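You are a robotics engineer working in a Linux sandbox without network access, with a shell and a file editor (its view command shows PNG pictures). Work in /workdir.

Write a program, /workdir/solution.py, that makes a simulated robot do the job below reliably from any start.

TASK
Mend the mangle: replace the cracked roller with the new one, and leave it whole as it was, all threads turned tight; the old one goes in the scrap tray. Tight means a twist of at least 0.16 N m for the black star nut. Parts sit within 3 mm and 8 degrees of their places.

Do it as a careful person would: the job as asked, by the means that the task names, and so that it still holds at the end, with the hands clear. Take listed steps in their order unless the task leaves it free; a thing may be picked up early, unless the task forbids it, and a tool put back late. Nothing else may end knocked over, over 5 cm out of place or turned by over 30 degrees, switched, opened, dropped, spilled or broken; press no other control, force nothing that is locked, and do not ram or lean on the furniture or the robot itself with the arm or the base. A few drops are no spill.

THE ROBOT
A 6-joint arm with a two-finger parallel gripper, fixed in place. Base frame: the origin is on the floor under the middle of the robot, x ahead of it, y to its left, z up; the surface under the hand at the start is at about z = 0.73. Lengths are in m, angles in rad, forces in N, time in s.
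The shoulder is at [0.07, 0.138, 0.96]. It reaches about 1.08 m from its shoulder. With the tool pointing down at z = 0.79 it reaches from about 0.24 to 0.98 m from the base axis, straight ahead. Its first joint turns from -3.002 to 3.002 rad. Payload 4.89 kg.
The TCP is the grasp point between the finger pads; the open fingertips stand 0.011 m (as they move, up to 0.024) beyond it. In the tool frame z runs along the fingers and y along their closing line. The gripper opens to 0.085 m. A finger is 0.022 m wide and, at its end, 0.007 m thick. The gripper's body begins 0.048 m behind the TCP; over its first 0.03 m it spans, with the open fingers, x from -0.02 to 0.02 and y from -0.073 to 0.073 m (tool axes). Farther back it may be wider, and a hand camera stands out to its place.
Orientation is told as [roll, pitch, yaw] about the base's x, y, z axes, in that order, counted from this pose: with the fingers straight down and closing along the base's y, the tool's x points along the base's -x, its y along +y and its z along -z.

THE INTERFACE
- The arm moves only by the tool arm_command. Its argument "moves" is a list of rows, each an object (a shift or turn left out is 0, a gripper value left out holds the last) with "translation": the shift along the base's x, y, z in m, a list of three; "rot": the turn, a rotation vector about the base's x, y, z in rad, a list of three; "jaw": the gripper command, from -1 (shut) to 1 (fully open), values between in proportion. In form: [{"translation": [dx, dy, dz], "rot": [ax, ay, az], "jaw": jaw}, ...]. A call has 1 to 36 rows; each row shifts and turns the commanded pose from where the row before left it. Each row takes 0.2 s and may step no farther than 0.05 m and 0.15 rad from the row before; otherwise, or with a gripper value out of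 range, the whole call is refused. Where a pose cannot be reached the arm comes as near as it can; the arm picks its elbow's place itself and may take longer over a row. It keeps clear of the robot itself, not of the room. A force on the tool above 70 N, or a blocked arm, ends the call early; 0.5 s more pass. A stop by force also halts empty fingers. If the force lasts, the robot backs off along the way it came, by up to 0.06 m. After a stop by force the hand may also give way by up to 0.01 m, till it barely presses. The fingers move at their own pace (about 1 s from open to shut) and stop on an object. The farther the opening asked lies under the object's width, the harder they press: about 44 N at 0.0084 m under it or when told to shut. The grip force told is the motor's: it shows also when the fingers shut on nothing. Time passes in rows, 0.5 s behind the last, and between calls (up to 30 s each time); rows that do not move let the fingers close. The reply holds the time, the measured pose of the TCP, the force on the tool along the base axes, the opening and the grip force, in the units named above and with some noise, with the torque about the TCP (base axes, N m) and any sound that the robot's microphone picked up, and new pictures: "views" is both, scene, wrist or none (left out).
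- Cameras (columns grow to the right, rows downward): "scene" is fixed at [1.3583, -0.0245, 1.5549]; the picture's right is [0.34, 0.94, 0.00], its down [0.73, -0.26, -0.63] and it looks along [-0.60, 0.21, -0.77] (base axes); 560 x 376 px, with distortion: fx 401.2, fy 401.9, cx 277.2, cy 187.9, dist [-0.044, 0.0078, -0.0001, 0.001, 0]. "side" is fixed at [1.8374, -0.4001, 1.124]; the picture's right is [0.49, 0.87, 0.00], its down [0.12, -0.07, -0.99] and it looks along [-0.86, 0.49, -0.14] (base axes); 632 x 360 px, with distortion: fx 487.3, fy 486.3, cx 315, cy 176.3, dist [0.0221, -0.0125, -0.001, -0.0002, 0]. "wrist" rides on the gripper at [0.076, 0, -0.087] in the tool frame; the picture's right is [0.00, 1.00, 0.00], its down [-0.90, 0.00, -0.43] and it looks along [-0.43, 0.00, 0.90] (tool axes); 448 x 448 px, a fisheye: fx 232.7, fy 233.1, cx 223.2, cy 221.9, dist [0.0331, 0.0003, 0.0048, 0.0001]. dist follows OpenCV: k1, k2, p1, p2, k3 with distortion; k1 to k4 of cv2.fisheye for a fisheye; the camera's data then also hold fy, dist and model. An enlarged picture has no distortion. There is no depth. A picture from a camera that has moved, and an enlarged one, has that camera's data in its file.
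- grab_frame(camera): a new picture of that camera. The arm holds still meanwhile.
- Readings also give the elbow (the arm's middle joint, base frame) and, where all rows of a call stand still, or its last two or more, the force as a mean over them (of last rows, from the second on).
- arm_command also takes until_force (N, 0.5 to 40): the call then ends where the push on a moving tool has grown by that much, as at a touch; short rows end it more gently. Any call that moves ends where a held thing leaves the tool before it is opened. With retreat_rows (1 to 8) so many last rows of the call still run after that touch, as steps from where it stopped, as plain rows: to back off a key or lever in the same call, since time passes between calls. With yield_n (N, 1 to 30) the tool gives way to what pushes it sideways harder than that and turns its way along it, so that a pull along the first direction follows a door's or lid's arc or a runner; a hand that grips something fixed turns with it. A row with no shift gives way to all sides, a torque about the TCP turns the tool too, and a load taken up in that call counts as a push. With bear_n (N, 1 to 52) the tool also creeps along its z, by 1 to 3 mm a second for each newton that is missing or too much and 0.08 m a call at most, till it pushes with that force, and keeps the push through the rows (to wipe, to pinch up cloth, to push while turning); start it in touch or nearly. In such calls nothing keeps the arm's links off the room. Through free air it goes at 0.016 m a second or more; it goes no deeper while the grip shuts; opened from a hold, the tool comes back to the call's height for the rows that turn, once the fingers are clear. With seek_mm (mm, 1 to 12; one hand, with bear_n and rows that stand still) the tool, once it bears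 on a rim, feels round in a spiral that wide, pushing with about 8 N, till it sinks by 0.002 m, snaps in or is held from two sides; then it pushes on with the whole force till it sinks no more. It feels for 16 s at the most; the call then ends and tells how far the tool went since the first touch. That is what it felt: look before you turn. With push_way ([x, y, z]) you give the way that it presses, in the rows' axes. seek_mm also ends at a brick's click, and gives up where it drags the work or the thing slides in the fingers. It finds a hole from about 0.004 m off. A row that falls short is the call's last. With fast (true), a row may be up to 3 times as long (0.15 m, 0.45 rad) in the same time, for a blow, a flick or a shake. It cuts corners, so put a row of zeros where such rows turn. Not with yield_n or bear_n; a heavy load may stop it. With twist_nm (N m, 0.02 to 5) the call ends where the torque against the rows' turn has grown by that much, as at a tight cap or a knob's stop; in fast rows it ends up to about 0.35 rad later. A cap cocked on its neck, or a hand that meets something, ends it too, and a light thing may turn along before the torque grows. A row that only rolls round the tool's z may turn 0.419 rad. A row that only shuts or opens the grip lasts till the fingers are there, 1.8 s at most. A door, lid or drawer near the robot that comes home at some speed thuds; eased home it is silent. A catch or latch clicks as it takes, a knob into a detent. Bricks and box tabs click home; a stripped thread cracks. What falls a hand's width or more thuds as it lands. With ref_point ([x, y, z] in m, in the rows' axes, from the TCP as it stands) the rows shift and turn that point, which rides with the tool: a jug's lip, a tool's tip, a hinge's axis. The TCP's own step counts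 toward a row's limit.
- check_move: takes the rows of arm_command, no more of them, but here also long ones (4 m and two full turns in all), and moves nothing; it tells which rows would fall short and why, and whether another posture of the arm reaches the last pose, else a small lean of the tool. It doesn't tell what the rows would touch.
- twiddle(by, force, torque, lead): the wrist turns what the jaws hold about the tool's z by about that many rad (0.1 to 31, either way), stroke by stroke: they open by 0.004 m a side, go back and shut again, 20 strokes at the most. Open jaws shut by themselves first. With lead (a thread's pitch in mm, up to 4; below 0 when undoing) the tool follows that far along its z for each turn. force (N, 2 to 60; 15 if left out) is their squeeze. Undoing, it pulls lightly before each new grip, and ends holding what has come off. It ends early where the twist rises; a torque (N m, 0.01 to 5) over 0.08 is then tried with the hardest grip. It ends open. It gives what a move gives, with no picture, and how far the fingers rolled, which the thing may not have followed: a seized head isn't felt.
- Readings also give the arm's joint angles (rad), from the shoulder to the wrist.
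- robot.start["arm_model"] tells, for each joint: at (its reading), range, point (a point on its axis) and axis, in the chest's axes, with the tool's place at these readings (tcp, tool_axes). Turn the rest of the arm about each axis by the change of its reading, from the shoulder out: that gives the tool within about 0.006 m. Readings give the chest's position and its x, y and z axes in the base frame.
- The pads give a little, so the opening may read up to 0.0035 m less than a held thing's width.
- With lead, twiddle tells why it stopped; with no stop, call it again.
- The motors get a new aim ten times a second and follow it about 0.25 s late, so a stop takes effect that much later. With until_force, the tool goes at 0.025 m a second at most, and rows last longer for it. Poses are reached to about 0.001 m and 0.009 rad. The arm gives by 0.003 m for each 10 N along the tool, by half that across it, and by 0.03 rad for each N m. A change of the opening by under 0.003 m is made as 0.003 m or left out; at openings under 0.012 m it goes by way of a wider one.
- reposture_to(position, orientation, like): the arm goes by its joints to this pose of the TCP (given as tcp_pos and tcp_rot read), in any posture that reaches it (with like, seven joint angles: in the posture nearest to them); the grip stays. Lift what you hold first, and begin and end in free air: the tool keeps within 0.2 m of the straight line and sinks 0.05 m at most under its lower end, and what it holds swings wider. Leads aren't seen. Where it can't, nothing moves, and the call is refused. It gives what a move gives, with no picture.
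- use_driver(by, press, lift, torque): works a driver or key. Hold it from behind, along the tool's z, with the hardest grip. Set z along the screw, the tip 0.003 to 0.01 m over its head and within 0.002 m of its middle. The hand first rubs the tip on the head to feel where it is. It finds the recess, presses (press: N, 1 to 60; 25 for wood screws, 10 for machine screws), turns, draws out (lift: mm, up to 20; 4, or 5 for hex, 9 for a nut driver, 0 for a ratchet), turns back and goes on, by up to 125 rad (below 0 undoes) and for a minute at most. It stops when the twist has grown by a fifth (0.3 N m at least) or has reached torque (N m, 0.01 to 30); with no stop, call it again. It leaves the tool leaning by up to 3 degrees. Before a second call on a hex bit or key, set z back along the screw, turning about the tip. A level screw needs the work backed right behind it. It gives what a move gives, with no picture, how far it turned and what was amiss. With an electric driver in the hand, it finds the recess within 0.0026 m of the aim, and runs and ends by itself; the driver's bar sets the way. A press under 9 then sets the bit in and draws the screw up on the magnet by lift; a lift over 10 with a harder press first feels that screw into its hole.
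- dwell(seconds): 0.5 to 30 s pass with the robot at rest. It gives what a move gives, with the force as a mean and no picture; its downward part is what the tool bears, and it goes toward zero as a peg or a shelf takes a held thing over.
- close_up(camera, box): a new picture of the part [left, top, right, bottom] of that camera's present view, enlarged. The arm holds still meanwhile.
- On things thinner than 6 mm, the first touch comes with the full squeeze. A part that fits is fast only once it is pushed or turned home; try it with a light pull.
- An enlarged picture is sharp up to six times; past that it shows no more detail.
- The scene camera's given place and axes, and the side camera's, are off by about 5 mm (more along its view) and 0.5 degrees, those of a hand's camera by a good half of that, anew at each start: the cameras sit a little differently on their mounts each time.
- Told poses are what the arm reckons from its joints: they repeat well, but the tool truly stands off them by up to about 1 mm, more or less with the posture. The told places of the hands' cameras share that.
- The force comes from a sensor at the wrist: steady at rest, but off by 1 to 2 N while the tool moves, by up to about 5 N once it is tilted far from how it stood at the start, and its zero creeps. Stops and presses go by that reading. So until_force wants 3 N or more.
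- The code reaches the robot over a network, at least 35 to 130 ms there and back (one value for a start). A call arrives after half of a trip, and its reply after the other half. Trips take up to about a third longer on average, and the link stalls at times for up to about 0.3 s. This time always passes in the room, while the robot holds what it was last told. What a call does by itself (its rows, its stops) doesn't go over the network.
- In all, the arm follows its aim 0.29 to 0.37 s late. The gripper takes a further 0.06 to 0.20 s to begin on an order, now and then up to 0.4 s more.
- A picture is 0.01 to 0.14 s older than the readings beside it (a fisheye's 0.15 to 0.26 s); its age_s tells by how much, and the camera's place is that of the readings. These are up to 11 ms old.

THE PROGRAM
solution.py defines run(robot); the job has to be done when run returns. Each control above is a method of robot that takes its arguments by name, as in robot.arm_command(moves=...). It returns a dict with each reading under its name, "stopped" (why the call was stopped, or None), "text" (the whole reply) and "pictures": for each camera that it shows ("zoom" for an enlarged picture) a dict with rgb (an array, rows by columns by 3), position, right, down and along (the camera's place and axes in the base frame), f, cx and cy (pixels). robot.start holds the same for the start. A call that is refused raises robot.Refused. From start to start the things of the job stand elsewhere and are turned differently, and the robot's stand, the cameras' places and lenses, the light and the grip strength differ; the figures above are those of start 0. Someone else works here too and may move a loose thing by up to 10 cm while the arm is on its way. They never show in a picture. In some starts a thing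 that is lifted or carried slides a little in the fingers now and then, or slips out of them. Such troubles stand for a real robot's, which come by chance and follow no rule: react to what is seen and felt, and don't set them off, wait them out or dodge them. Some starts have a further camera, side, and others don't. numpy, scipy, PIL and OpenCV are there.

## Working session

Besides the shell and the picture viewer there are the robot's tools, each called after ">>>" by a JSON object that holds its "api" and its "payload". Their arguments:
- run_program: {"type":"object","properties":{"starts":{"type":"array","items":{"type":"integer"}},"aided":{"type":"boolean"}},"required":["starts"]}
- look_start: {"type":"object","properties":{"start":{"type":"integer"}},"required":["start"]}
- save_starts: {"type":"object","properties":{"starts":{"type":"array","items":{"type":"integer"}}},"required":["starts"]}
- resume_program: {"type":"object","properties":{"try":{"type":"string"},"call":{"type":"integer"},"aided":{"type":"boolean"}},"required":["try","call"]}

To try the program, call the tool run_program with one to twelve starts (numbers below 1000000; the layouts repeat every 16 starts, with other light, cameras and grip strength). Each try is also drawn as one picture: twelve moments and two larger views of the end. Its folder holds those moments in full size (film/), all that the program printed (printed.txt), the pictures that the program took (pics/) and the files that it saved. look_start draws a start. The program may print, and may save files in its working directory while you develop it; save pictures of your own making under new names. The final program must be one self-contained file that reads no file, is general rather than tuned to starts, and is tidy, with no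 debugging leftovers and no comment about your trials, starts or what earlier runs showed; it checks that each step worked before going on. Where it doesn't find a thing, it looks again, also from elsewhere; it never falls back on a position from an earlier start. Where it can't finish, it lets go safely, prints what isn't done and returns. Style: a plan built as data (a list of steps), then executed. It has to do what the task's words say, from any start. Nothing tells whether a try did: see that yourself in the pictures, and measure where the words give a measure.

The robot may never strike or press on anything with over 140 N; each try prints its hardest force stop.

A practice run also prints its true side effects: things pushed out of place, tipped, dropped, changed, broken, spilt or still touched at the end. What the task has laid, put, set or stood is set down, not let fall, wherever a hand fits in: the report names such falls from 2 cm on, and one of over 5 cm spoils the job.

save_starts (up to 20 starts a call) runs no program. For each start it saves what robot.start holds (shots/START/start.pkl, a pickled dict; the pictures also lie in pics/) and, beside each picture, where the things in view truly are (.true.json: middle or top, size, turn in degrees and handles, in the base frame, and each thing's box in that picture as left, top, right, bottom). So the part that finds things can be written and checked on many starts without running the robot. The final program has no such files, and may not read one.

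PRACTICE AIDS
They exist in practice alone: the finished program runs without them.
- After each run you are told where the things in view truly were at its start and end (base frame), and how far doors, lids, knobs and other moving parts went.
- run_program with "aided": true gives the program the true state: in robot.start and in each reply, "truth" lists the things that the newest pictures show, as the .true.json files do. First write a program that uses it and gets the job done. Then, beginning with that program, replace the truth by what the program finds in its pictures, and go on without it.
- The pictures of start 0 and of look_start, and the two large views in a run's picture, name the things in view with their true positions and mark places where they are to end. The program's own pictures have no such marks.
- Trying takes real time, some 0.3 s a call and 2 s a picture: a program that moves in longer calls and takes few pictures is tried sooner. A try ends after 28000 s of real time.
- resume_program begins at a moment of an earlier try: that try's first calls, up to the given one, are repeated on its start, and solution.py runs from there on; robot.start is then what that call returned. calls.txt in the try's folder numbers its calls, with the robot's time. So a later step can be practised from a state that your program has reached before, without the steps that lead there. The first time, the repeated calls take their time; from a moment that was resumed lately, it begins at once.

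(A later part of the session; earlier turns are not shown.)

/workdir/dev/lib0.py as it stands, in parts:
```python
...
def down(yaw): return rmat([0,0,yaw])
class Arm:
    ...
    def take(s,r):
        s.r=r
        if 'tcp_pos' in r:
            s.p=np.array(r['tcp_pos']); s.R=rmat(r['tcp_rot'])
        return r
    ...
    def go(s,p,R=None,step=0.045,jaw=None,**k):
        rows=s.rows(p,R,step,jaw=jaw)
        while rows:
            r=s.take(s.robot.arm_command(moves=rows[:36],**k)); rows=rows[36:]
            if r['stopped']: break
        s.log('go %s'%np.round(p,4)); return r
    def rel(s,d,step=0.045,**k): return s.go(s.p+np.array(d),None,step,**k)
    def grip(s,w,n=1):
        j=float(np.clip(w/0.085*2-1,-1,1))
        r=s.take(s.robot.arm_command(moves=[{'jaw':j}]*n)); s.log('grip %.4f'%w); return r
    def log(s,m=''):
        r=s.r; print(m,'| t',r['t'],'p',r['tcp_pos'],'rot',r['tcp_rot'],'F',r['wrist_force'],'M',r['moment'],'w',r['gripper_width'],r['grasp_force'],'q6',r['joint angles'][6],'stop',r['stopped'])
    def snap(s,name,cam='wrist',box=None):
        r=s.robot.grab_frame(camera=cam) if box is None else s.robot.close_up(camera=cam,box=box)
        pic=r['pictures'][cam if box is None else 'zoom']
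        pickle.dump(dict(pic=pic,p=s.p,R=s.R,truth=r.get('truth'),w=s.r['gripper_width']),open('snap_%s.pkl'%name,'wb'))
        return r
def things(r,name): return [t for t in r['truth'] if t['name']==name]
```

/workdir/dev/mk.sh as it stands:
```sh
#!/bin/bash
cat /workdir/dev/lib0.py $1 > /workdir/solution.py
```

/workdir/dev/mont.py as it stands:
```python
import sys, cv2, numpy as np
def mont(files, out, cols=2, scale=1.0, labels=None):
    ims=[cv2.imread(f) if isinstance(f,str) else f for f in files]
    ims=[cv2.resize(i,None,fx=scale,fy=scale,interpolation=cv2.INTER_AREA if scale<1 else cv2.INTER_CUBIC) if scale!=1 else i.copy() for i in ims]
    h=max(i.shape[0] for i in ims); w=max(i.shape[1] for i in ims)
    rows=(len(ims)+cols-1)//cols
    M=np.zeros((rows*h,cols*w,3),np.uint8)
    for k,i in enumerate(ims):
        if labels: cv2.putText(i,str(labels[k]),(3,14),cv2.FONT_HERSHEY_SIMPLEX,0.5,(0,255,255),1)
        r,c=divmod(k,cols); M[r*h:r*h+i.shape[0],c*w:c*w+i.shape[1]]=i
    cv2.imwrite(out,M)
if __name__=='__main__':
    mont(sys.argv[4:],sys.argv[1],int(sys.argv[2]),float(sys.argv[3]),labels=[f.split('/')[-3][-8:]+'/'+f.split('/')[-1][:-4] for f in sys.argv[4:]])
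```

>>> {"api": "run_program", "payload": {"starts": [5], "aided": true}}

```text
start 5: the program ran to its end; ended at 121 s after 17 calls; force stops 0; side effects: none; picture: runs/003_start5/film.png
truly, at the start (base frame, m): mangle middle [0.787, 0.152, 0.795], turned 0.0 degrees; new roller middle [0.882, 0.385, 0.757], turned -31.0 degrees; pressure block middle [0.669, 0.151, 0.813], turned 0.0 degrees; pressure block middle [0.859, 0.152, 0.812], turned 0.0 degrees; wooden spring bar middle [0.764, 0.152, 0.832], turned 0.0 degrees; black star nut middle [0.644, 0.151, 0.846], turned 0.0 degrees; black star nut middle [0.884, 0.152, 0.846], turned 0.0 degrees; cracked roller middle [0.764, 0.151, 0.79], turned 0.0 degrees; scrap tray top [0.51, 0.52, 0.734], turned -57.0 degrees
truly, at the end (base frame, m): mangle middle [0.787, 0.152, 0.795], turned 0.0 degrees; new roller middle [0.882, 0.385, 0.757], turned -31.0 degrees; pressure block middle [0.669, 0.151, 0.813], turned 0.0 degrees; pressure block middle [0.859, 0.152, 0.812], turned 0.0 degrees; wooden spring bar middle [0.764, 0.153, 0.832], turned 0.0 degrees; black star nut middle [0.644, 0.151, 0.849], turned 31.0 degrees; black star nut middle [0.884, 0.152, 0.846], turned 0.0 degrees; cracked roller middle [0.764, 0.151, 0.79], turned 0.0 degrees; scrap tray top [0.51, 0.52, 0.734], turned -57.0 degrees; roller cradle middle [0.882, 0.385, 0.739], turned -31.0 degrees; scrap tray middle [0.51, 0.52, 0.745], turned -57.0 degrees
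5, -0.06]
moment: [0.05, 0.03, 0.01]
gripper_width: 0.0445
grasp_force: 0.1
joint angles: [0.026, 0.44, 0.0, 1.796, 2.231, 1.566, -0.164]
elbow: [0.241, 0.012, 1.344]
chest position: [-0.0001, 0.0001, 0.9602]
chest axes: [[1.0, 0.0, 0.0], [0.0, 1.0, 0.0], [0.0, 0.0, 1.0]]
fingers rolled: -0.087
strokes: 2
stopped: the twist at the wrist rose to the torque asked for
[{'name': 'black star nut', 'centre': [0.644, 0.151, 0.846], 'size': [0.03, 0.03, 0.016], 'yaw': 12.0, 'tilt': 0, 'foot_top_z': [0.838, 0.854]}, {'name': 'black star nut', 'centre': [0.884, 0.152, 0.846], 'size': [0.03, 0.03, 0.016], 'yaw': 0.0, 'tilt': 0, 'foot_top_z': [0.838, 0.854]}] [{'name': 'mangle', 'centre': [0.787, 0.152, 0.795], 'size': [0.315, 0.11, 0.13], 'yaw': 0.0, 'tilt': 0, 'foot_top_z': [0.73, 0.86]}]
t: 82.7
tcp_pos: [0.6437, 0.151, 0.8627]
tcp_rot: [0.004, 0.014, 0.272]
wrist_force: [0.5, 0.0, -0.1]
mean force: [0.55, -0.03, -0.33]
moment: [0.01, 0.07, 0.01]
gripper_width: 0.0448
grasp_force: 0.1
joint angles: [0.028, 0.438, 0.0, 1.787, 2.21, 1.571, -0.243]
elbow: [0.24, 0.0121, 1.3449]
chest position: [-0.0001, 0.0001, 0.9602]
chest axes: [[1.0, 0.0, 0.0], [0.0, 1.0, 0.0], [0.0, 0.0, 1.0]]
fingers rolled: -6.283
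strokes: 5
[{'name': 'black star nut', 'centre': [0.644, 0.151, 0.848], 'size': [0.03, 0.03, 0.016], 'yaw': 32.0, 'tilt': 0, 'foot_top_z': [0.84, 0.856]}, {'name': 'black star nut', 'centre': [0.884, 0.152, 0.846], 'size': [0.03, 0.03, 0.016], 'yaw': 0.0, 'tilt': 0, 'foot_top_z': [0.838, 0.854]}] [{'name': 'mangle', 'centre': [0.787, 0.152, 0.795], 'size': [0.315, 0.11, 0.13], 'yaw': 0.0, 'tilt': 0, 'foot_top_z': [0.73, 0.86]}]
t: 121.1
tcp_pos: [0.644, 0.1514, 0.8635]
tcp_rot: [-0.005, 0.026, 0.264]
wrist_force: [0.5, 0.4, 0.1]
mean force: [0.52, 0.12, -0.14]
moment: [-0.05, 0.08, 0.0]
gripper_width: 0.0435
grasp_force: 0.0
joint angles: [0.033, 0.442, 0.0, 1.775, 2.194, 1.581, -0.23]
elbow: [0.242, 0.0128, 1.3439]
chest position: [-0.0001, 0.0001, 0.9602]
chest axes: [[1.0, 0.0, 0.0], [0.0, 1.0, 0.0], [0.0, 0.0, 1.0]]
fingers rolled: -6.283
strokes: 4
[{'name': 'black star nut', 'centre': [0.644, 0.151, 0.849], 'size': [0.03, 0.03, 0.016], 'yaw': 31.0, 'tilt': 0, 'foot_top_z': [0.841, 0.857]}, {'name': 'black star nut', 'centre': [0.884, 0.152, 0.846], 'size': [0.03, 0.03, 0.016], 'yaw': 0.0, 'tilt': 0, 'foot_top_z': [0.838, 0.854]}] [{'name': 'mangle', 'centre': [0.787, 0.152, 0.795], 'size': [0.315, 0.11, 0.13], 'yaw': 0.0, 'tilt': 0, 'foot_top_z': [0.73, 0.86]}]
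```

```bash
cd /workdir; head -c 6000 runs/003_start5/printed.txt | cut -c1-420; ls runs/003_start5 runs/003_start5/pics; python3 dev/mont.py dev/m.png 3 1 runs/003_start5/pics/00[1-9]*.png
```

```text
go [0.55 0.15 1.  ] | t 2.1 p [0.5497, 0.149, 1.0] rot [0.002, 0.002, 0.002] F [0.2, -0.2, -0.3] M [0.01, 0.02, 0.0] w 0.0851 0.1 q6 0.03 stop None
go [0.644 0.151 0.906] | t 3.3 p [0.6439, 0.1516, 0.9056] rot [-0.002, 0.003, 0.002] F [0.1, -0.1, 0.1] M [0.02, 0.0, 0.01] w 0.0851 0.0 q6 0.03 stop None
dict_keys(['stopped', 'text', 'taken', 'truth', 'pictures'])
{'position': array([0.567 , 0.152 , 0.9921]), 'right': array([-0.0014,  1.    , -0.0005]), 'down': array([0.9039, 0.0015, 0.4278]), 'along': array([ 0.4278,  0.0001, -0.9039]), 'f': 232.7, 'cx': 223.2, 'cy': 221.9, 'fy': 233.1, 'dist': array([0.0331, 0.0003, 0.0048, 0.0001]), 'model': 'fisheye', 'age_s': 0.191}
3.58 times; it has an f, cx and cy of its own
{'position': array([0.5669, 0.1521, 0.992 ]), 'right': array([-0.0013,  1.    , -0.0004]), 'down': array([0.9035, 0.0014, 0.4284]), 'along': array([ 0.4284,  0.0002, -0.9035]), 'f': 832.3, 'cx': 220.6, 'cy': 231.2, 'age_s': 0.184, 'rgb': (448, 448, 3)}
grip 0.0500 | t 4.9 p [0.6437, 0.152, 0.9055] rot [-0.001, 0.0, 0.002] F [-0.2, -0.3, 0.5] M [0.05, -0.03, 0.02] w 0.0503 0.1 q6 0.03 stop None
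go [0.644 0.151 0.858] | t 6.6 p [0.6444, 0.1512, 0.8584] rot [-0.002, 0.002, -0.009] F [0.4, -0.1, 0.0] M [0.03, 0.05, 0.01] w 0.0503 0.0 q6 0.038 stop None
grip 0.0200 | t 8.1 p [0.6443, 0.1511, 0.8585] rot [-0.002, 0.002, -0.009] F [0.1, -0.2, 0.2] M [-0.02, 0.01, 0.01] w 0.0296 36.0 q6 0.038 stop None
t: 21.0
tcp_pos: [0.6441, 0.1511, 0.8586]
tcp_rot: [-0.003, 0.002, 0.073]
wrist_force: [0.3, 0.1, 0.1]
mean force: [0.45, 0.05, 0.02]
moment: [0.01, 0.05, 0.03]
gripper_width: 0.0448
grasp_force: 0.0
joint angles: [0.031, 0.442, 0.0, 1.799, 2.239, 1.574, -0.044]
elbow: [0.241, 0.013, 1.3439]
chest position: [-0.0001, 0.0001, 0.9602]
chest axes: [[1.0, 0.0, 0.0], [0.0, 1.0, 0.0], [0.0, 0.0, 1.0]]
fingers rolled: -0.017
strokes: 2
stopped: the twist at the wrist rose to the torque asked for
[{'name': 'black star nut', 'centre': [0.644, 0.151, 0.846], 'size': [0.03, 0.03, 0.016], 'yaw': 2.0, 'tilt': 0, 'foot_top_z': [0.838, 0.854]}, {'name': 'black star nut', 'centre': [0.884, 0.152, 0.846], 'size': [0.03, 0.03, 0.016], 'yaw': 0.0, 'tilt': 0, 'foot_top_z': [0.838, 0.854]}] [{'name': 'mangle', 'centre': [0.787, 0.152, 0.795], 'size': [0.315, 0.11, 0.13], 'yaw': 0.0, 'tilt': 0, 'foot_top_z': [0.73, 0.86]}]
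t: 34.7
tcp_pos: [0.6439, 0.1511, 0.8594]
tcp_rot: [0.006, 0.005, 0.19]
wrist_force: [0.1, -0.3, -0.3]
mean force: [0.04, -0.15, -0.06]
moment: [0.05, 0.03, 0.01]
gripper_width: 0.0445
grasp_force: 0.1
joint angles: [0.026, 0.44, 0.0, 1.796, 2.231, 1.566, -0.164]
elbow: [0.241, 0.012, 1.344]
chest position: [-0.0001, 0.0001, 0.9602]
chest axes: [[1.0, 0.0, 0.0], [0.0, 1.0, 0.0], [0.0, 0.0, 1.0]]
fingers rolled: -0.087
strokes: 2
stopped: the twist at the wrist rose to the torque asked for
[{'name': 'black star nut', 'centre': [0.644, 0.151, 0.846], 'size': [0.03, 0.03, 0.016], 'yaw': 12.0, 'tilt': 0, 'foot_top_z': [0.838, 0.854]}, {'name': 'black star nut', 'centre': [0.884, 0.152, 0.846], 'size': [0.03, 0.03, 0.016], 'yaw': 0.0, 'tilt': 0, 'foot_top_z': [0.838, 0.854]}] [{'name': 'mangle', 'centre': [0.787, 0.152, 0.795], 'size': [0.315, 0.11, 0.13], 'yaw': 0.0, 'tilt': 0, 'foot_top_z': [0.73, 0.86]}
t: 82.7
tcp_pos: [0.6437, 0.151, 0.8627]
tcp_rot: [0.004, 0.014, 0.272]
wrist_force: [0.5, 0.0, -0.1]
mean force: [0.55, -0.03, -0.33]
moment: [0.01, 0.07, 0.01]
gripper_width: 0.0448
grasp_force: 0.1
joint angles: [0.028, 0.438, 0.0, 1.787, 2.21, 1.571, -0.243]
elbow: [0.24, 0.0121, 1.3449]
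chest position: [-0.0001, 0.0001, 0.9602]
chest axes: [[1.0, 0.0, 0.0], [0.0, 1.0, 0.0], [0.0, 0.0, 1.0]]
fingers rolled: -6.283
strokes: 5
[{'name': 'black star nut', 'centre': [0.644, 0.151, 0.848], 'size': [0.03, 0.03, 0.016], 'yaw': 32.0, 'tilt': 0, 'foot_top_z': [0.84, 0.856]}, {'name': 'black star nut', 'centre': [0.884, 0.152, 0.846], 'size': [0.03, 0.03, 0.016], 'yaw': 0.0, 'tilt': 0, 'foot_top_z': [0.838, 0.854]}] [{'name': 'mangle', 'centre': [0.787, 0.152, 0.795], 'size': [0.315, 0.11, 0.13], 'yaw': 0.0, 'tilt': 0, 'foot_top_z': [0.73, 0.86]}]
t: 121.1
tcp_pos: [0.644, 0.1514, 0.8635]
tcp_rot: [-0.005, 0.026, 0.264]
wrist_force: [0.5, 0.4, 0.1]
mean force: [0.52, 0.12, -0.14]
moment: [-0.05, 0.08, 0.0]
gripper_width: 0.0435
grasp_force: 0.0
joint angles: [0.033, 0.442, 0.0, 1.775, 2.194, 1.581, -0.23]
elbow: [0.242, 0.0128, 1.3439]
chest position: [-0.0001, 0.0001, 0.9602]
chest axes: [[1.0, 0.0, 0.0], [0.0, 1.0, 0.0], [0.0, 0.0, 1.0]]
fingers rolled: -6.283
strokes: 4
[{'name': 'black star nut', 'centre': [0.644, 0.151, 0.849], 'size': [0.03, 0.03, 0.016], 'yaw': 31.0, 'tilt': 0, 'foot_top_z': [0.841, 0.857]}, {'name': 'black star nut', 'centre': [0.884, 0.152, 0.846], 'size': [0.03, 0.03, 0.016], 'yaw': 0.0, 'tilt': 0, 'foot_top_z': [0.838, 0.854]}] [{'name': 'mangle', 'centre': [0.787, 0.152, 0.795], 'size': [0.315, 0.11, 0.13], 'yaw': 0.0, 'tilt': 0, 'foot_top_z': [0.73, 0.86]}
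runs/003_start5:
calls.txt
film
film.png
pics
printed.txt
snap_a.pkl
snap_b.pkl
snap_c.pkl
snap_d.pkl
snap_e0.pkl
snap_e1.pkl
snap_e2.pkl
snap_e3.pkl
solution.py

runs/003_start5/pics:
000_scene.json
000_scene.png
000_side.json
000_side.png
000_wrist.json
000_wrist.png
003_wrist.json
003_wrist.png
004_zoom.json
004_zoom.png
008_wrist.json
008_wrist.png
010_wrist.json
010_wrist.png
013_wrist.json
013_wrist.png
016_wrist.json
016_wrist.png
019_wrist.json
019_wrist.png
022_wrist.json
022_wrist.png
```

View /workdir/dev/m.png

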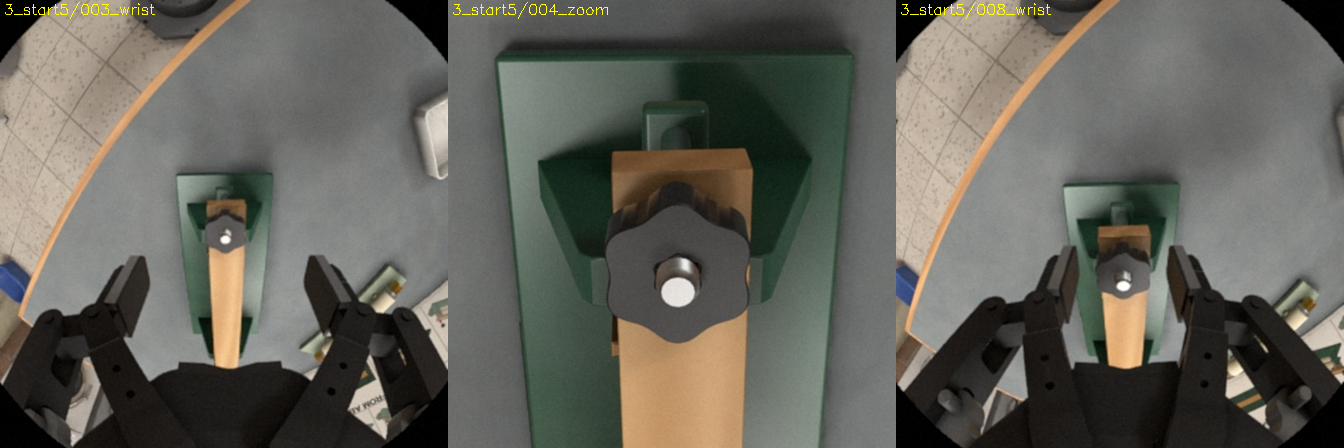

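```bash
cd /workdir && cat > dev/e2.py <<'EOF'
def brief(rr,*names):
    for n in names:
        for t in things(rr,n): print('    ',n,t.get('centre'),t.get('yaw'),t.get('tilt'))
def run(robot):
    a=Arm(robot)
    a.go([0.644,0.151,0.867],down(0))
    for k in range(8):
        r=a.take(robot.twiddle(by=-12.56,force=20,torque=0.6,lead=-1.25)); a.log('tw'); print(r['text'].split('chest axes')[1][50:]); 
        rr=a.snap('e%d'%k); brief(rr,'black star nut')
        if r['grasp_force']>5: break
    a.rel([0,0,0.03],step=0.005)
    rr=a.snap('f'); brief(rr,'black star nut','wooden spring bar','mangle')
    a.go([0.644,0.0,0.90],down(0))
    a.go([0.644,0.0,0.775],down(0))
    a.go([0.644,0.0,0.745],down(0),until_force=4)
    a.grip(0.05)
    a.rel([0,0,0.05])
    rr=a.snap('g'); brief(rr,'black star nut','wooden spring bar','mangle')
    a.go([0.764,0.06,0.80],down(0))
    a.grip(0)
    a.go([0.764,0.06,0.757],down(0))
    a.go([0.764,0.10,0.757],down(0),step=0.003,until_force=25)
    a.go([0.764,0.06,0.757],down(0))
    a.go([0.764,0.06,0.90],down(0))
    rr=a.snap('h'); brief(rr,'mangle')
EOF
dev/mk.sh dev/e2.py
```

```text
(no output)
```

>>> {"api": "resume_program", "payload": {"try": "003_start5", "call": 16, "aided": true}}

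```text
start 5: the program ran to its end; ended at 263 s after 20 calls; force stops 0; side effects: none; picture: runs/004_start5/film.png
truly, at the start (base frame, m): mangle middle [0.787, 0.152, 0.795], turned 0.0 degrees; new roller middle [0.882, 0.385, 0.757], turned -31.0 degrees; pressure block middle [0.669, 0.151, 0.813], turned 0.0 degrees; pressure block middle [0.859, 0.152, 0.812], turned 0.0 degrees; wooden spring bar middle [0.764, 0.152, 0.832], turned 0.0 degrees; black star nut middle [0.644, 0.151, 0.846], turned 0.0 degrees; black star nut middle [0.884, 0.152, 0.846], turned 0.0 degrees; cracked roller middle [0.764, 0.151, 0.79], turned 0.0 degrees; scrap tray top [0.51, 0.52, 0.734], turned -57.0 degrees
truly, at the end (base frame, m): mangle middle [0.787, 0.161, 0.795], turned 0.0 degrees; new roller middle [0.882, 0.385, 0.757], turned -31.0 degrees; pressure block middle [0.67, 0.161, 0.813], turned 0.0 degrees; pressure block middle [0.86, 0.161, 0.812], turned 0.0 degrees; wooden spring bar middle [0.764, 0.16, 0.832], turned 0.0 degrees; black star nut middle [0.645, 0.0, 0.738], turned -149.0 degrees; black star nut middle [0.885, 0.16, 0.846], turned 0.0 degrees; cracked roller middle [0.765, 0.16, 0.79], turned 0.0 degrees; scrap tray top [0.51, 0.52, 0.734], turned -57.0 degrees; roller cradle middle [0.882, 0.385, 0.739], turned -31.0 degrees
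  black star nut [0.884, 0.152, 0.846] 0.0 0
go [0.644  0.1511 0.9089] | t 243.3 p [0.644, 0.1514, 0.9088] rot [0.0, -0.005, 2.616] F [0.7, 0.3, -0.7] M [-0.04, 0.11, -0.03] w 0.03 43.8 q6 -2.588 stop None
     black star nut [0.644, 0.151, 0.889] 1.0 1
     black star nut [0.884, 0.152, 0.846] 0.0 0
     wooden spring bar [0.764, 0.153, 0.832] 0.0 3
     mangle [0.787, 0.152, 0.795] 0.0 0
go [0.644 0.    0.9  ] | t 247.9 p [0.6442, -0.0007, 0.8992] rot [0.003, 0.004, 0.004] F [0.1, 0.5, -0.2] M [-0.07, 0.04, 0.0] w 0.03 43.9 q6 -0.237 stop None
go [0.644 0.    0.775] | t 249.1 p [0.6436, -0.0005, 0.7748] rot [-0.005, -0.004, -0.003] F [0.7, 0.0, -0.2] M [0.02, 0.12, 0.01] w 0.03 43.6 q6 -0.227 stop None
go [0.644 0.    0.745] | t 250.8 p [0.6445, 0.0001, 0.758] rot [-0.003, -0.004, -0.003] F [0.5, 0.4, 0.7] M [-0.02, 0.08, 0.01] w 0.03 44.1 q6 -0.227 stop stopped in row 1: the force on the tool changed by as much as was asked; the commanded pose now lies on the row's line, as far along as the tool got
grip 0.0500 | t 252.1 p [0.6446, 0.0001, 0.758] rot [-0.003, -0.004, -0.003] F [0.5, 0.4, -0.3] M [-0.05, 0.08, 0.0] w 0.0496 0.1 q6 -0.227 stop None
go [0.6446 0.0001 0.808 ] | t 253.1 p [0.6443, 0.0002, 0.8078] rot [0.003, 0.0, -0.004] F [0.3, 0.1, -0.3] M [0.0, 0.08, -0.02] w 0.0496 0.1 q6 -0.23 stop None
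     black star nut [0.645, 0.0, 0.738] -149.0 0
     black star nut [0.884, 0.152, 0.846] 0.0 0
     wooden spring bar [0.764, 0.153, 0.832] 0.0 3
     mangle [0.787, 0.152, 0.795] 0.0 0
go [0.764 0.06  0.8  ] | t 254.6 p [0.7637, 0.0598, 0.7997] rot [-0.005, -0.001, 0.005] F [0.3, 0.1, -0.2] M [-0.02, 0.05, 0.0] w 0.0496 0.1 q6 -0.11 stop None
grip 0.0000 | t 256.3 p [0.7636, 0.0596, 0.7997] rot [-0.003, -0.003, 0.005] F [0.1, 0.5, -0.5] M [-0.07, 0.03, -0.01] w 0.0 35.7 q6 -0.112 stop None
go [0.764 0.06  0.757] | t 257.1 p [0.7644, 0.0599, 0.758] rot [0.004, 0.003, -0.003] F [0.3, 0.6, -0.2] M [-0.09, 0.05, 0.01] w 0.0 35.7 q6 -0.105 stop None
go [0.764 0.1   0.757] | t 260.6 p [0.7643, 0.0945, 0.7576] rot [-0.016, -0.002, -0.007] F [-0.8, -18.0, 2.2] M [-0.17, 0.08, -0.01] w 0.0 35.0 q6 -0.044 stop None
go [0.764 0.06  0.757] | t 261.4 p [0.764, 0.0663, 0.7553] rot [0.011, -0.002, 0.01] F [0.4, 0.2, -0.4] M [-0.04, 0.08, 0.0] w 0.0 35.0 q6 -0.11 stop None
go [0.764 0.06  0.9  ] | t 262.9 p [0.7641, 0.0596, 0.9008] rot [0.005, 0.005, 0.002] F [0.6, 0.5, -0.5] M [-0.06, 0.1, -0.02] w 0.0 35.8 q6 -0.11 stop None
     mangle [0.787, 0.161, 0.795] 0.0 0
```

```bash
cd /workdir; head -c 3500 runs/004_start5/printed.txt | cut -c1-300; cat runs/004_start5/calls.txt | tail -25; ls runs/004_start5/pics
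```

```text
go [0.644 0.151 0.867] | t 122.2 p [0.644, 0.1512, 0.8672] rot [0.0, -0.002, 0.002] F [0.3, 0.2, -0.3] M [-0.02, 0.06, -0.01] w 0.0435 0.0 q6 0.026 stop None
tw | t 188.7 p [0.6443, 0.151, 0.871] rot [0.013, -0.004, -0.009] F [0.2, -0.1, -0.2] M [0.03, 0.03, -0.01] w 0.0448 0.1 q6 0.031 stop None
0]]
fingers rolled: -12.566
strokes: 6
     black star nut [0.644, 0.151, 0.851] 31.0 0
     black star nut [0.884, 0.152, 0.846] 0.0 0
tw | t 241.2 p [0.644, 0.1511, 0.8789] rot [0.0, -0.005, 2.616] F [0.1, 0.1, -0.3] M [0.0, 0.03, -0.02] w 0.03 43.9 q6 -2.588 stop it has come off its thread and is still held
0]]
fingers rolled: -12.043
strokes: 5
stopped: it has come off its thread and is still held
     black star nut [0.644, 0.151, 0.859] 1.0 1
     black star nut [0.884, 0.152, 0.846] 0.0 0
go [0.644  0.1511 0.9089] | t 243.3 p [0.644, 0.1514, 0.9088] rot [0.0, -0.005, 2.616] F [0.7, 0.3, -0.7] M [-0.04, 0.11, -0.03] w 0.03 43.8 q6 -2.588 stop None
     black star nut [0.644, 0.151, 0.889] 1.0 1
     black star nut [0.884, 0.152, 0.846] 0.0 0
     wooden spring bar [0.764, 0.153, 0.832] 0.0 3
     mangle [0.787, 0.152, 0.795] 0.0 0
go [0.644 0.    0.9  ] | t 247.9 p [0.6442, -0.0007, 0.8992] rot [0.003, 0.004, 0.004] F [0.1, 0.5, -0.2] M [-0.07, 0.04, 0.0] w 0.03 43.9 q6 -0.237 stop None
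go [0.644 0.    0.775] | t 249.1 p [0.6436, -0.0005, 0.7748] rot [-0.005, -0.004, -0.003] F [0.7, 0.0, -0.2] M [0.02, 0.12, 0.01] w 0.03 43.6 q6 -0.227 stop None
go [0.644 0.    0.745] | t 250.8 p [0.6445, 0.0001, 0.758] rot [-0.003, -0.004, -0.003] F [0.5, 0.4, 0.7] M [-0.02, 0.08, 0.01] w 0.03 44.1 q6 -0.227 stop stopped in row 1: the force on the tool changed by as much as was asked; the commanded pose now lies on the row's line, as far along as the tool 
grip 0.0500 | t 252.1 p [0.6446, 0.0001, 0.758] rot [-0.003, -0.004, -0.003] F [0.5, 0.4, -0.3] M [-0.05, 0.08, 0.0] w 0.0496 0.1 q6 -0.227 stop None
go [0.6446 0.0001 0.808 ] | t 253.1 p [0.6443, 0.0002, 0.8078] rot [0.003, 0.0, -0.004] F [0.3, 0.1, -0.3] M [0.0, 0.08, -0.02] w 0.0496 0.1 q6 -0.23 stop None
     black star nut [0.645, 0.0, 0.738] -149.0 0
     black star nut [0.884, 0.152, 0.846] 0.0 0
     wooden spring bar [0.764, 0.153, 0.832] 0.0 3
     mangle [0.787, 0.152, 0.795] 0.0 0
go [0.764 0.06  0.8  ] | t 254.6 p [0.7637, 0.0598, 0.7997] rot [-0.005, -0.001, 0.005] F [0.3, 0.1, -0.2] M [-0.02, 0.05, 0.0] w 0.0496 0.1 q6 -0.11 stop None
grip 0.0000 | t 256.3 p [0.7636, 0.0596, 0.7997] rot [-0.003, -0.003, 0.005] F [0.1, 0.5, -0.5] M [-0.07, 0.03, -0.01] w 0.0 35.7 q6 -0.112 stop None
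go [0.764 0.06  0.757] | t 257.1 p [0.7644, 0.0599, 0.758] rot [0.004, 0.003, -0.003] F [0.3, 0.6, -0.2] M [-0.09, 0.05, 0.01] w 0.0 35.7 q6 -0.105 stop None
go [0.764 0.1   0.757] | t 260.6 p [0.7643, 0.0945, 0.7576] rot [-0.016, -0.002, -0.007] F [-0.8, -18.0, 2.2] M [-0.17, 0.08, -0.01] w 0.0 35.0 q6 -0.044 stop None
go [0.764 0.06  0.757] | t 261.4 p [0.764, 0.0663, 0.7553] rot [0.011, -0.002, 0.01] F [0.4, 0.2, -0.4] M [-0.04, 0.08, 0.0] w 0.0 35.0 q6 -0.11 stop None
go [0.764 0.06  0.9  ] | t 262.9 p [0.7641, 0.0596, 0.9008] rot [0.005, 0.005, 0.002] F [0.6, 0.5, -0.5] M [-0.06, 0.1, -0.02] w 0.0 35.8 q6 -0.11 stop None
     mangle [0.787, 0.161, 0.795] 0.0 0
12 34.7 s twiddle
13 34.7 s grab_frame
14 82.7 s twiddle
15 82.7 s grab_frame
16 121.1 s twiddle
17 122.2 s arm_command
18 188.7 s twiddle
19 188.8 s grab_frame
20 241.2 s twiddle
21 241.3 s grab_frame
22 243.3 s arm_command
23 243.4 s grab_frame
24 247.9 s arm_command
25 249.1 s arm_command
26 250.8 s arm_command
27 252.1 s arm_command
28 253.1 s arm_command
29 253.2 s grab_frame
30 254.6 s arm_command
31 256.3 s arm_command
32 257.1 s arm_command
33 260.6 s arm_command
34 261.4 s arm_command
35 262.9 s arm_command
36 263.0 s grab_frame
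026_wrist.json
026_wrist.png
029_wrist.json
029_wrist.png
031_wrist.json
031_wrist.png
037_wrist.json
037_wrist.png
045_wrist.json
045_wrist.png
```

```bash
cd /workdir
cat >> dev/lib0.py <<'EOF'
import time
def brief(rr,*names):
    for n in names:
        for t in things(rr,n): print('    ',n,t.get('centre'),t.get('yaw'),t.get('tilt'))
def zoom_at(a,name,P,half=0.04):
    # zoom of the wrist camera around the world point P
    C=a.p+a.R@np.array([0.0765,0,-0.0865]); A=np.array([[0,1,0],[-0.903,0,-0.429],[-0.429,0,0.903]])@a.R.T
    v=A@(np.asarray(P)-C); th=np.arctan2(np.hypot(v[0],v[1]),v[2]); td=th*(1+0.0331*th**2+0.0048*th**6)
    uv=np.array([223.2,221.9])+232.7*td*v[:2]/max(np.hypot(v[0],v[1]),1e-9); h=232.7*half/np.linalg.norm(v)
    box=[int(max(0,uv[0]-h)),int(max(0,uv[1]-h)),int(min(448,uv[0]+h)),int(min(448,uv[1]+h))]
    return a.snap(name,box=box)
EOF
cat > dev/e3.py <<'EOF'
def run(robot):
    a=Arm(robot)
    O=np.array([0.7647,0.1605,0]); Z=np.array([0,0,1.]); X=np.array([1.,0,0])
    n=O+0.12*X
    a.grip(0.05)
    a.go(n+0.90*Z,down(0))
    # calibration views of the stud tip
    for k,yaw in enumerate([0,1.57,2.9,-1.57,-2.6]):
        if k==3: a.go(n+0.90*Z,down(0))
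        a.go(n+0.90*Z,down(yaw)); a.take(robot.dwell(seconds=0.5))
        zoom_at(a,'cal%d'%k,n+0.86*Z,0.03); a.snap('calw%d'%k)
    a.go(n+0.864*Z,down(-2.6),step=0.01)
    for y in (-2.6,-2.4,-2.2,-2.0,-1.8):
        a.go(n+0.864*Z,down(y)); a.grip(0); a.grip(0.04)
    a.go(n+0.864*Z,down(-2.6))
    t0=time.time()
    for k in range(8):
        a.grip(0)
        if k==0:
            for i in range(6):
                a.take(robot.arm_command(moves=[{'rot':[0,0,0.02]}])); a.log('  crack')
        rows=[{'rot':[0,0,0.4],'translation':[0,0,0.00125*0.4/6.283]}]*13
        a.take(robot.arm_command(moves=rows)); a.log('stroke')
        rr=a.snap('u'); brief(rr,'black star nut')
        a.take(robot.arm_command(moves=[{'translation':[0,0,0.002]}])); a.log('pull')
        if a.r['wrist_force'][2]>-2.5: break
        a.take(robot.arm_command(moves=[{'translation':[0,0,-0.002]}]))
        a.grip(0.04)
        a.take(robot.arm_command(moves=[{'rot':[0,0,-0.4]}]*13))
    print('real',time.time()-t0)
    a.rel([0,0,0.03],step=0.005)
    a.go(a.p,down(1.3)); a.go(a.p,down(0))
    zoom_at(a,'heldnut',a.p-0.018*Z,0.03)
    a.go([0.72,0.0,0.90],down(0)); a.go([0.72,0.0,0.77],down(0)); a.go([0.72,0.0,0.745],down(0),until_force=4); a.grip(0.05); a.rel([0,0,0.05])
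    zoom_at(a,'nut_table',[0.72,0,0.745],0.03)
    a.go([0.72,0.0,0.92],down(0))
    a.go(O+0.9*Z+0.12*X,down(0)); zoom_at(a,'barhole',O+0.12*X+0.84*Z,0.03)
    a.go(O+0.9*Z,down(0)); a.go(O+0.851*Z,down(0),step=0.01); a.grip(0)
    a.rel([0,0,0.05],step=0.005); rr=a.snap('heldbar'); brief(rr,'wooden spring bar')
    a.go([0.76,0.06,0.90],down(0)); a.go([0.76,0.06,0.77],down(0)); a.go([0.76,0.06,0.745],down(0),until_force=4); a.grip(0.05); a.rel([0,0,0.05])
    rr=a.snap('bar_table'); brief(rr,'wooden spring bar')
    a.go([0.76,0.06,0.90],down(0))
    for s in (-1,1):
        b=O+s*0.095*X
        a.go(b+0.89*Z,down(0)); rr=zoom_at(a,'blk%d'%s,b+0.82*Z,0.04); brief(rr,'pressure block')
        a.go(b+0.89*Z+0.076*X,down(0)) if s<0 else None
        if s<0: zoom_at(a,'blktop',b+0.82*Z,0.04)
        a.go(b+0.89*Z,down(0))
        a.go(b+0.839*Z,down(0),step=0.01,until_force=5); a.grip(0)
        a.rel([0,0,0.05],step=0.005); zoom_at(a,'heldblk%d'%s,a.p-0.02*Z,0.035)
        p=np.array([0.76+0.05*s,-0.05,0])
        a.go(p+0.89*Z,down(0)); a.go(p+0.78*Z,down(0)); a.go(p+0.745*Z,down(0),until_force=4); a.grip(0.05); a.rel([0,0,0.03])
        rr=zoom_at(a,'blk_table%d'%s,p+0.745*Z,0.035); brief(rr,'pressure block')
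        a.go(p+0.89*Z,down(0))
    a.go(O+0.89*Z,down(0)); rr=a.snap('roller_in'); brief(rr,'cracked roller','mangle')
    a.go(O+0.89*Z-0.02*X,down(0)); zoom_at(a,'roller_in_top',O-0.095*X+0.8*Z,0.045)
    a.go(O+0.89*Z,down(0))
    a.go(O+0.803*Z,down(0),step=0.01,until_force=5); a.grip(0)
    a.rel([0,0,0.085],step=0.005); rr=a.snap('heldroller'); brief(rr,'cracked roller')
    a.go([0.51,0.52,0.89],down(np.radians(-57))); a.go([0.51,0.52,0.78]); a.go([0.51,0.52,0.745],until_force=4); a.grip(0.045); a.rel([0,0,0.12])
    rr=a.snap('tray'); brief(rr,'cracked roller')
    a.grip(0.085)
    a.go(O+0.89*Z,down(0)); a.snap('bare')
    for s in (-1,1):
        a.go(O+0.89*Z+(0.095*s+0.076*(s<0)+0.03*(s>0))*X,down(0)); zoom_at(a,'bare_top%d'%s,O+s*0.095*X+0.8*Z,0.05)
EOF
dev/mk.sh dev/e3.py
```

```text
(no output)
```

>>> {"api": "resume_program", "payload": {"try": "004_start5", "call": 36, "aided": true}}

```text
start 5: the program ran to its end; ended at 499 s after 176 calls; force stops 0; side effects: none; picture: runs/005_start5/film.png
truly, at the start (base frame, m): mangle middle [0.787, 0.152, 0.795], turned 0.0 degrees; new roller middle [0.882, 0.385, 0.757], turned -31.0 degrees; pressure block middle [0.669, 0.151, 0.813], turned 0.0 degrees; pressure block middle [0.859, 0.152, 0.812], turned 0.0 degrees; wooden spring bar middle [0.764, 0.152, 0.832], turned 0.0 degrees; black star nut middle [0.644, 0.151, 0.846], turned 0.0 degrees; black star nut middle [0.884, 0.152, 0.846], turned 0.0 degrees; cracked roller middle [0.764, 0.151, 0.79], turned 0.0 degrees; scrap tray top [0.51, 0.52, 0.734], turned -57.0 degrees
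truly, at the end (base frame, m): mangle middle [0.787, 0.161, 0.795], turned 0.0 degrees; new roller middle [0.882, 0.385, 0.757], turned -31.0 degrees; pressure block middle [0.71, -0.05, 0.743], turned 0.0 degrees; pressure block middle [0.811, -0.05, 0.743], turned 0.0 degrees; wooden spring bar middle [0.759, 0.06, 0.736], turned 0.0 degrees; black star nut middle [0.645, 0.0, 0.738], turned -149.0 degrees; black star nut middle [0.721, 0.0, 0.738], turned 75.0 degrees; cracked roller middle [0.509, 0.52, 0.749], turned -57.0 degrees; scrap tray top [0.511, 0.52, 0.734], turned -57.0 degrees; roller cradle middle [0.882, 0.385, 0.739], turned -31.0 degrees; mangle leaflet middle [1.021, 0.547, 0.863], turned -48.0 degrees
truly, parts that move: airer winch crank turns from 0 (shut) to 1440 (open) degrees: 0 at the start, 0 to 0 on the way, 0 at the end
9] 0.0 2
     mangle [0.787, 0.161, 0.795] 0.0 0
go [0.7447 0.1605 0.89  ] | t 471.6 p [0.7449, 0.1604, 0.8894] rot [0.003, -0.002, 0.0] F [0.7, 0.0, -0.4] M [0.01, 0.09, -0.02] w 0.05 0.0 q6 0.037 stop None
go [0.7647 0.1605 0.89  ] | t 472.5 p [0.7649, 0.1604, 0.89] rot [0.001, 0.0, 0.0] F [0.4, -0.1, -0.2] M [-0.01, 0.06, -0.02] w 0.05 0.0 q6 0.035 stop None
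go [0.7647 0.1605 0.803 ] | t 476.7 p [0.7646, 0.1603, 0.8028] rot [0.001, 0.0, 0.0] F [0.5, 0.2, -0.6] M [-0.02, 0.07, 0.02] w 0.05 0.0 q6 0.035 stop None
grip 0.0000 | t 478.1 p [0.7645, 0.1604, 0.8032] rot [-0.002, 0.004, 0.0] F [-1.1, 0.0, 1.2] M [0.06, 0.16, 0.0] w 0.0296 43.3 q6 0.037 stop None
go [0.7645 0.1604 0.8882] | t 482.2 p [0.7646, 0.1601, 0.8878] rot [-0.002, 0.005, 0.0] F [1.0, 0.2, -3.7] M [-0.02, 0.13, -0.02] w 0.0296 43.7 q6 0.037 stop None
     cracked roller [0.765, 0.16, 0.874] 0.0 0
go [0.51 0.52 0.89] | t 485.8 p [0.5109, 0.5188, 0.8897] rot [-0.002, -0.002, -0.995] F [0.7, -0.1, -3.6] M [0.02, 0.1, -0.01] w 0.0296 43.5 q6 1.655 stop None
go [0.51 0.52 0.78] | t 487.9 p [0.5089, 0.5214, 0.7808] rot [-0.002, -0.002, -0.995] F [0.7, -0.7, -3.1] M [0.11, 0.09, 0.01] w 0.0296 43.8 q6 1.66 stop None
go [0.51  0.52  0.745] | t 489.8 p [0.5099, 0.5203, 0.7598] rot [-0.002, -0.002, -0.995] F [0.6, 0.2, -3.5] M [-0.03, 0.08, -0.01] w 0.0296 44.3 q6 1.656 stop stopped in row 1: the force on the tool changed by as much as was asked; the commanded pose now lies on the row's line, as far along as the tool got
grip 0.0450 | t 491.1 p [0.5099, 0.5203, 0.7598] rot [-0.002, -0.002, -0.995] F [0.5, 0.2, -0.9] M [-0.02, 0.07, 0.0] w 0.0448 0.0 q6 1.656 stop None
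go [0.5099 0.5203 0.8798] | t 492.4 p [0.5096, 0.5202, 0.8793] rot [-0.002, -0.002, -0.995] F [0.5, -0.3, -0.7] M [0.05, 0.07, -0.01] w 0.0448 0.0 q6 1.656 stop None
     cracked roller [0.509, 0.52, 0.749] -57.0 0
grip 0.0850 | t 493.9 p [0.5096, 0.5202, 0.8795] rot [-0.002, -0.002, -0.995] F [0.6, 0.1, -0.8] M [0.0, 0.09, -0.01] w 0.0847 0.1 q6 1.656 stop None
go [0.7647 0.1605 0.89  ] | t 496.7 p [0.765, 0.16, 0.8903] rot [0.003, 0.003, -0.002] F [0.7, 0.2, -0.9] M [-0.05, 0.11, -0.02] w 0.0847 0.0 q6 0.037 stop None
go [0.7457 0.1605 0.89  ] | t 497.6 p [0.7451, 0.1609, 0.8902] rot [0.004, 0.0, 0.004] F [0.2, 0.0, -0.3] M [0.01, 0.03, -0.01] w 0.0847 0.1 q6 0.035 stop None
go [0.8897 0.1605 0.89  ] | t 499.2 p [0.8905, 0.16, 0.8904] rot [-0.007, 0.0, -0.002] F [0.8, -0.2, -0.2] M [0.03, 0.09, -0.02] w 0.0847 0.0 q6 0.037 stop None
```

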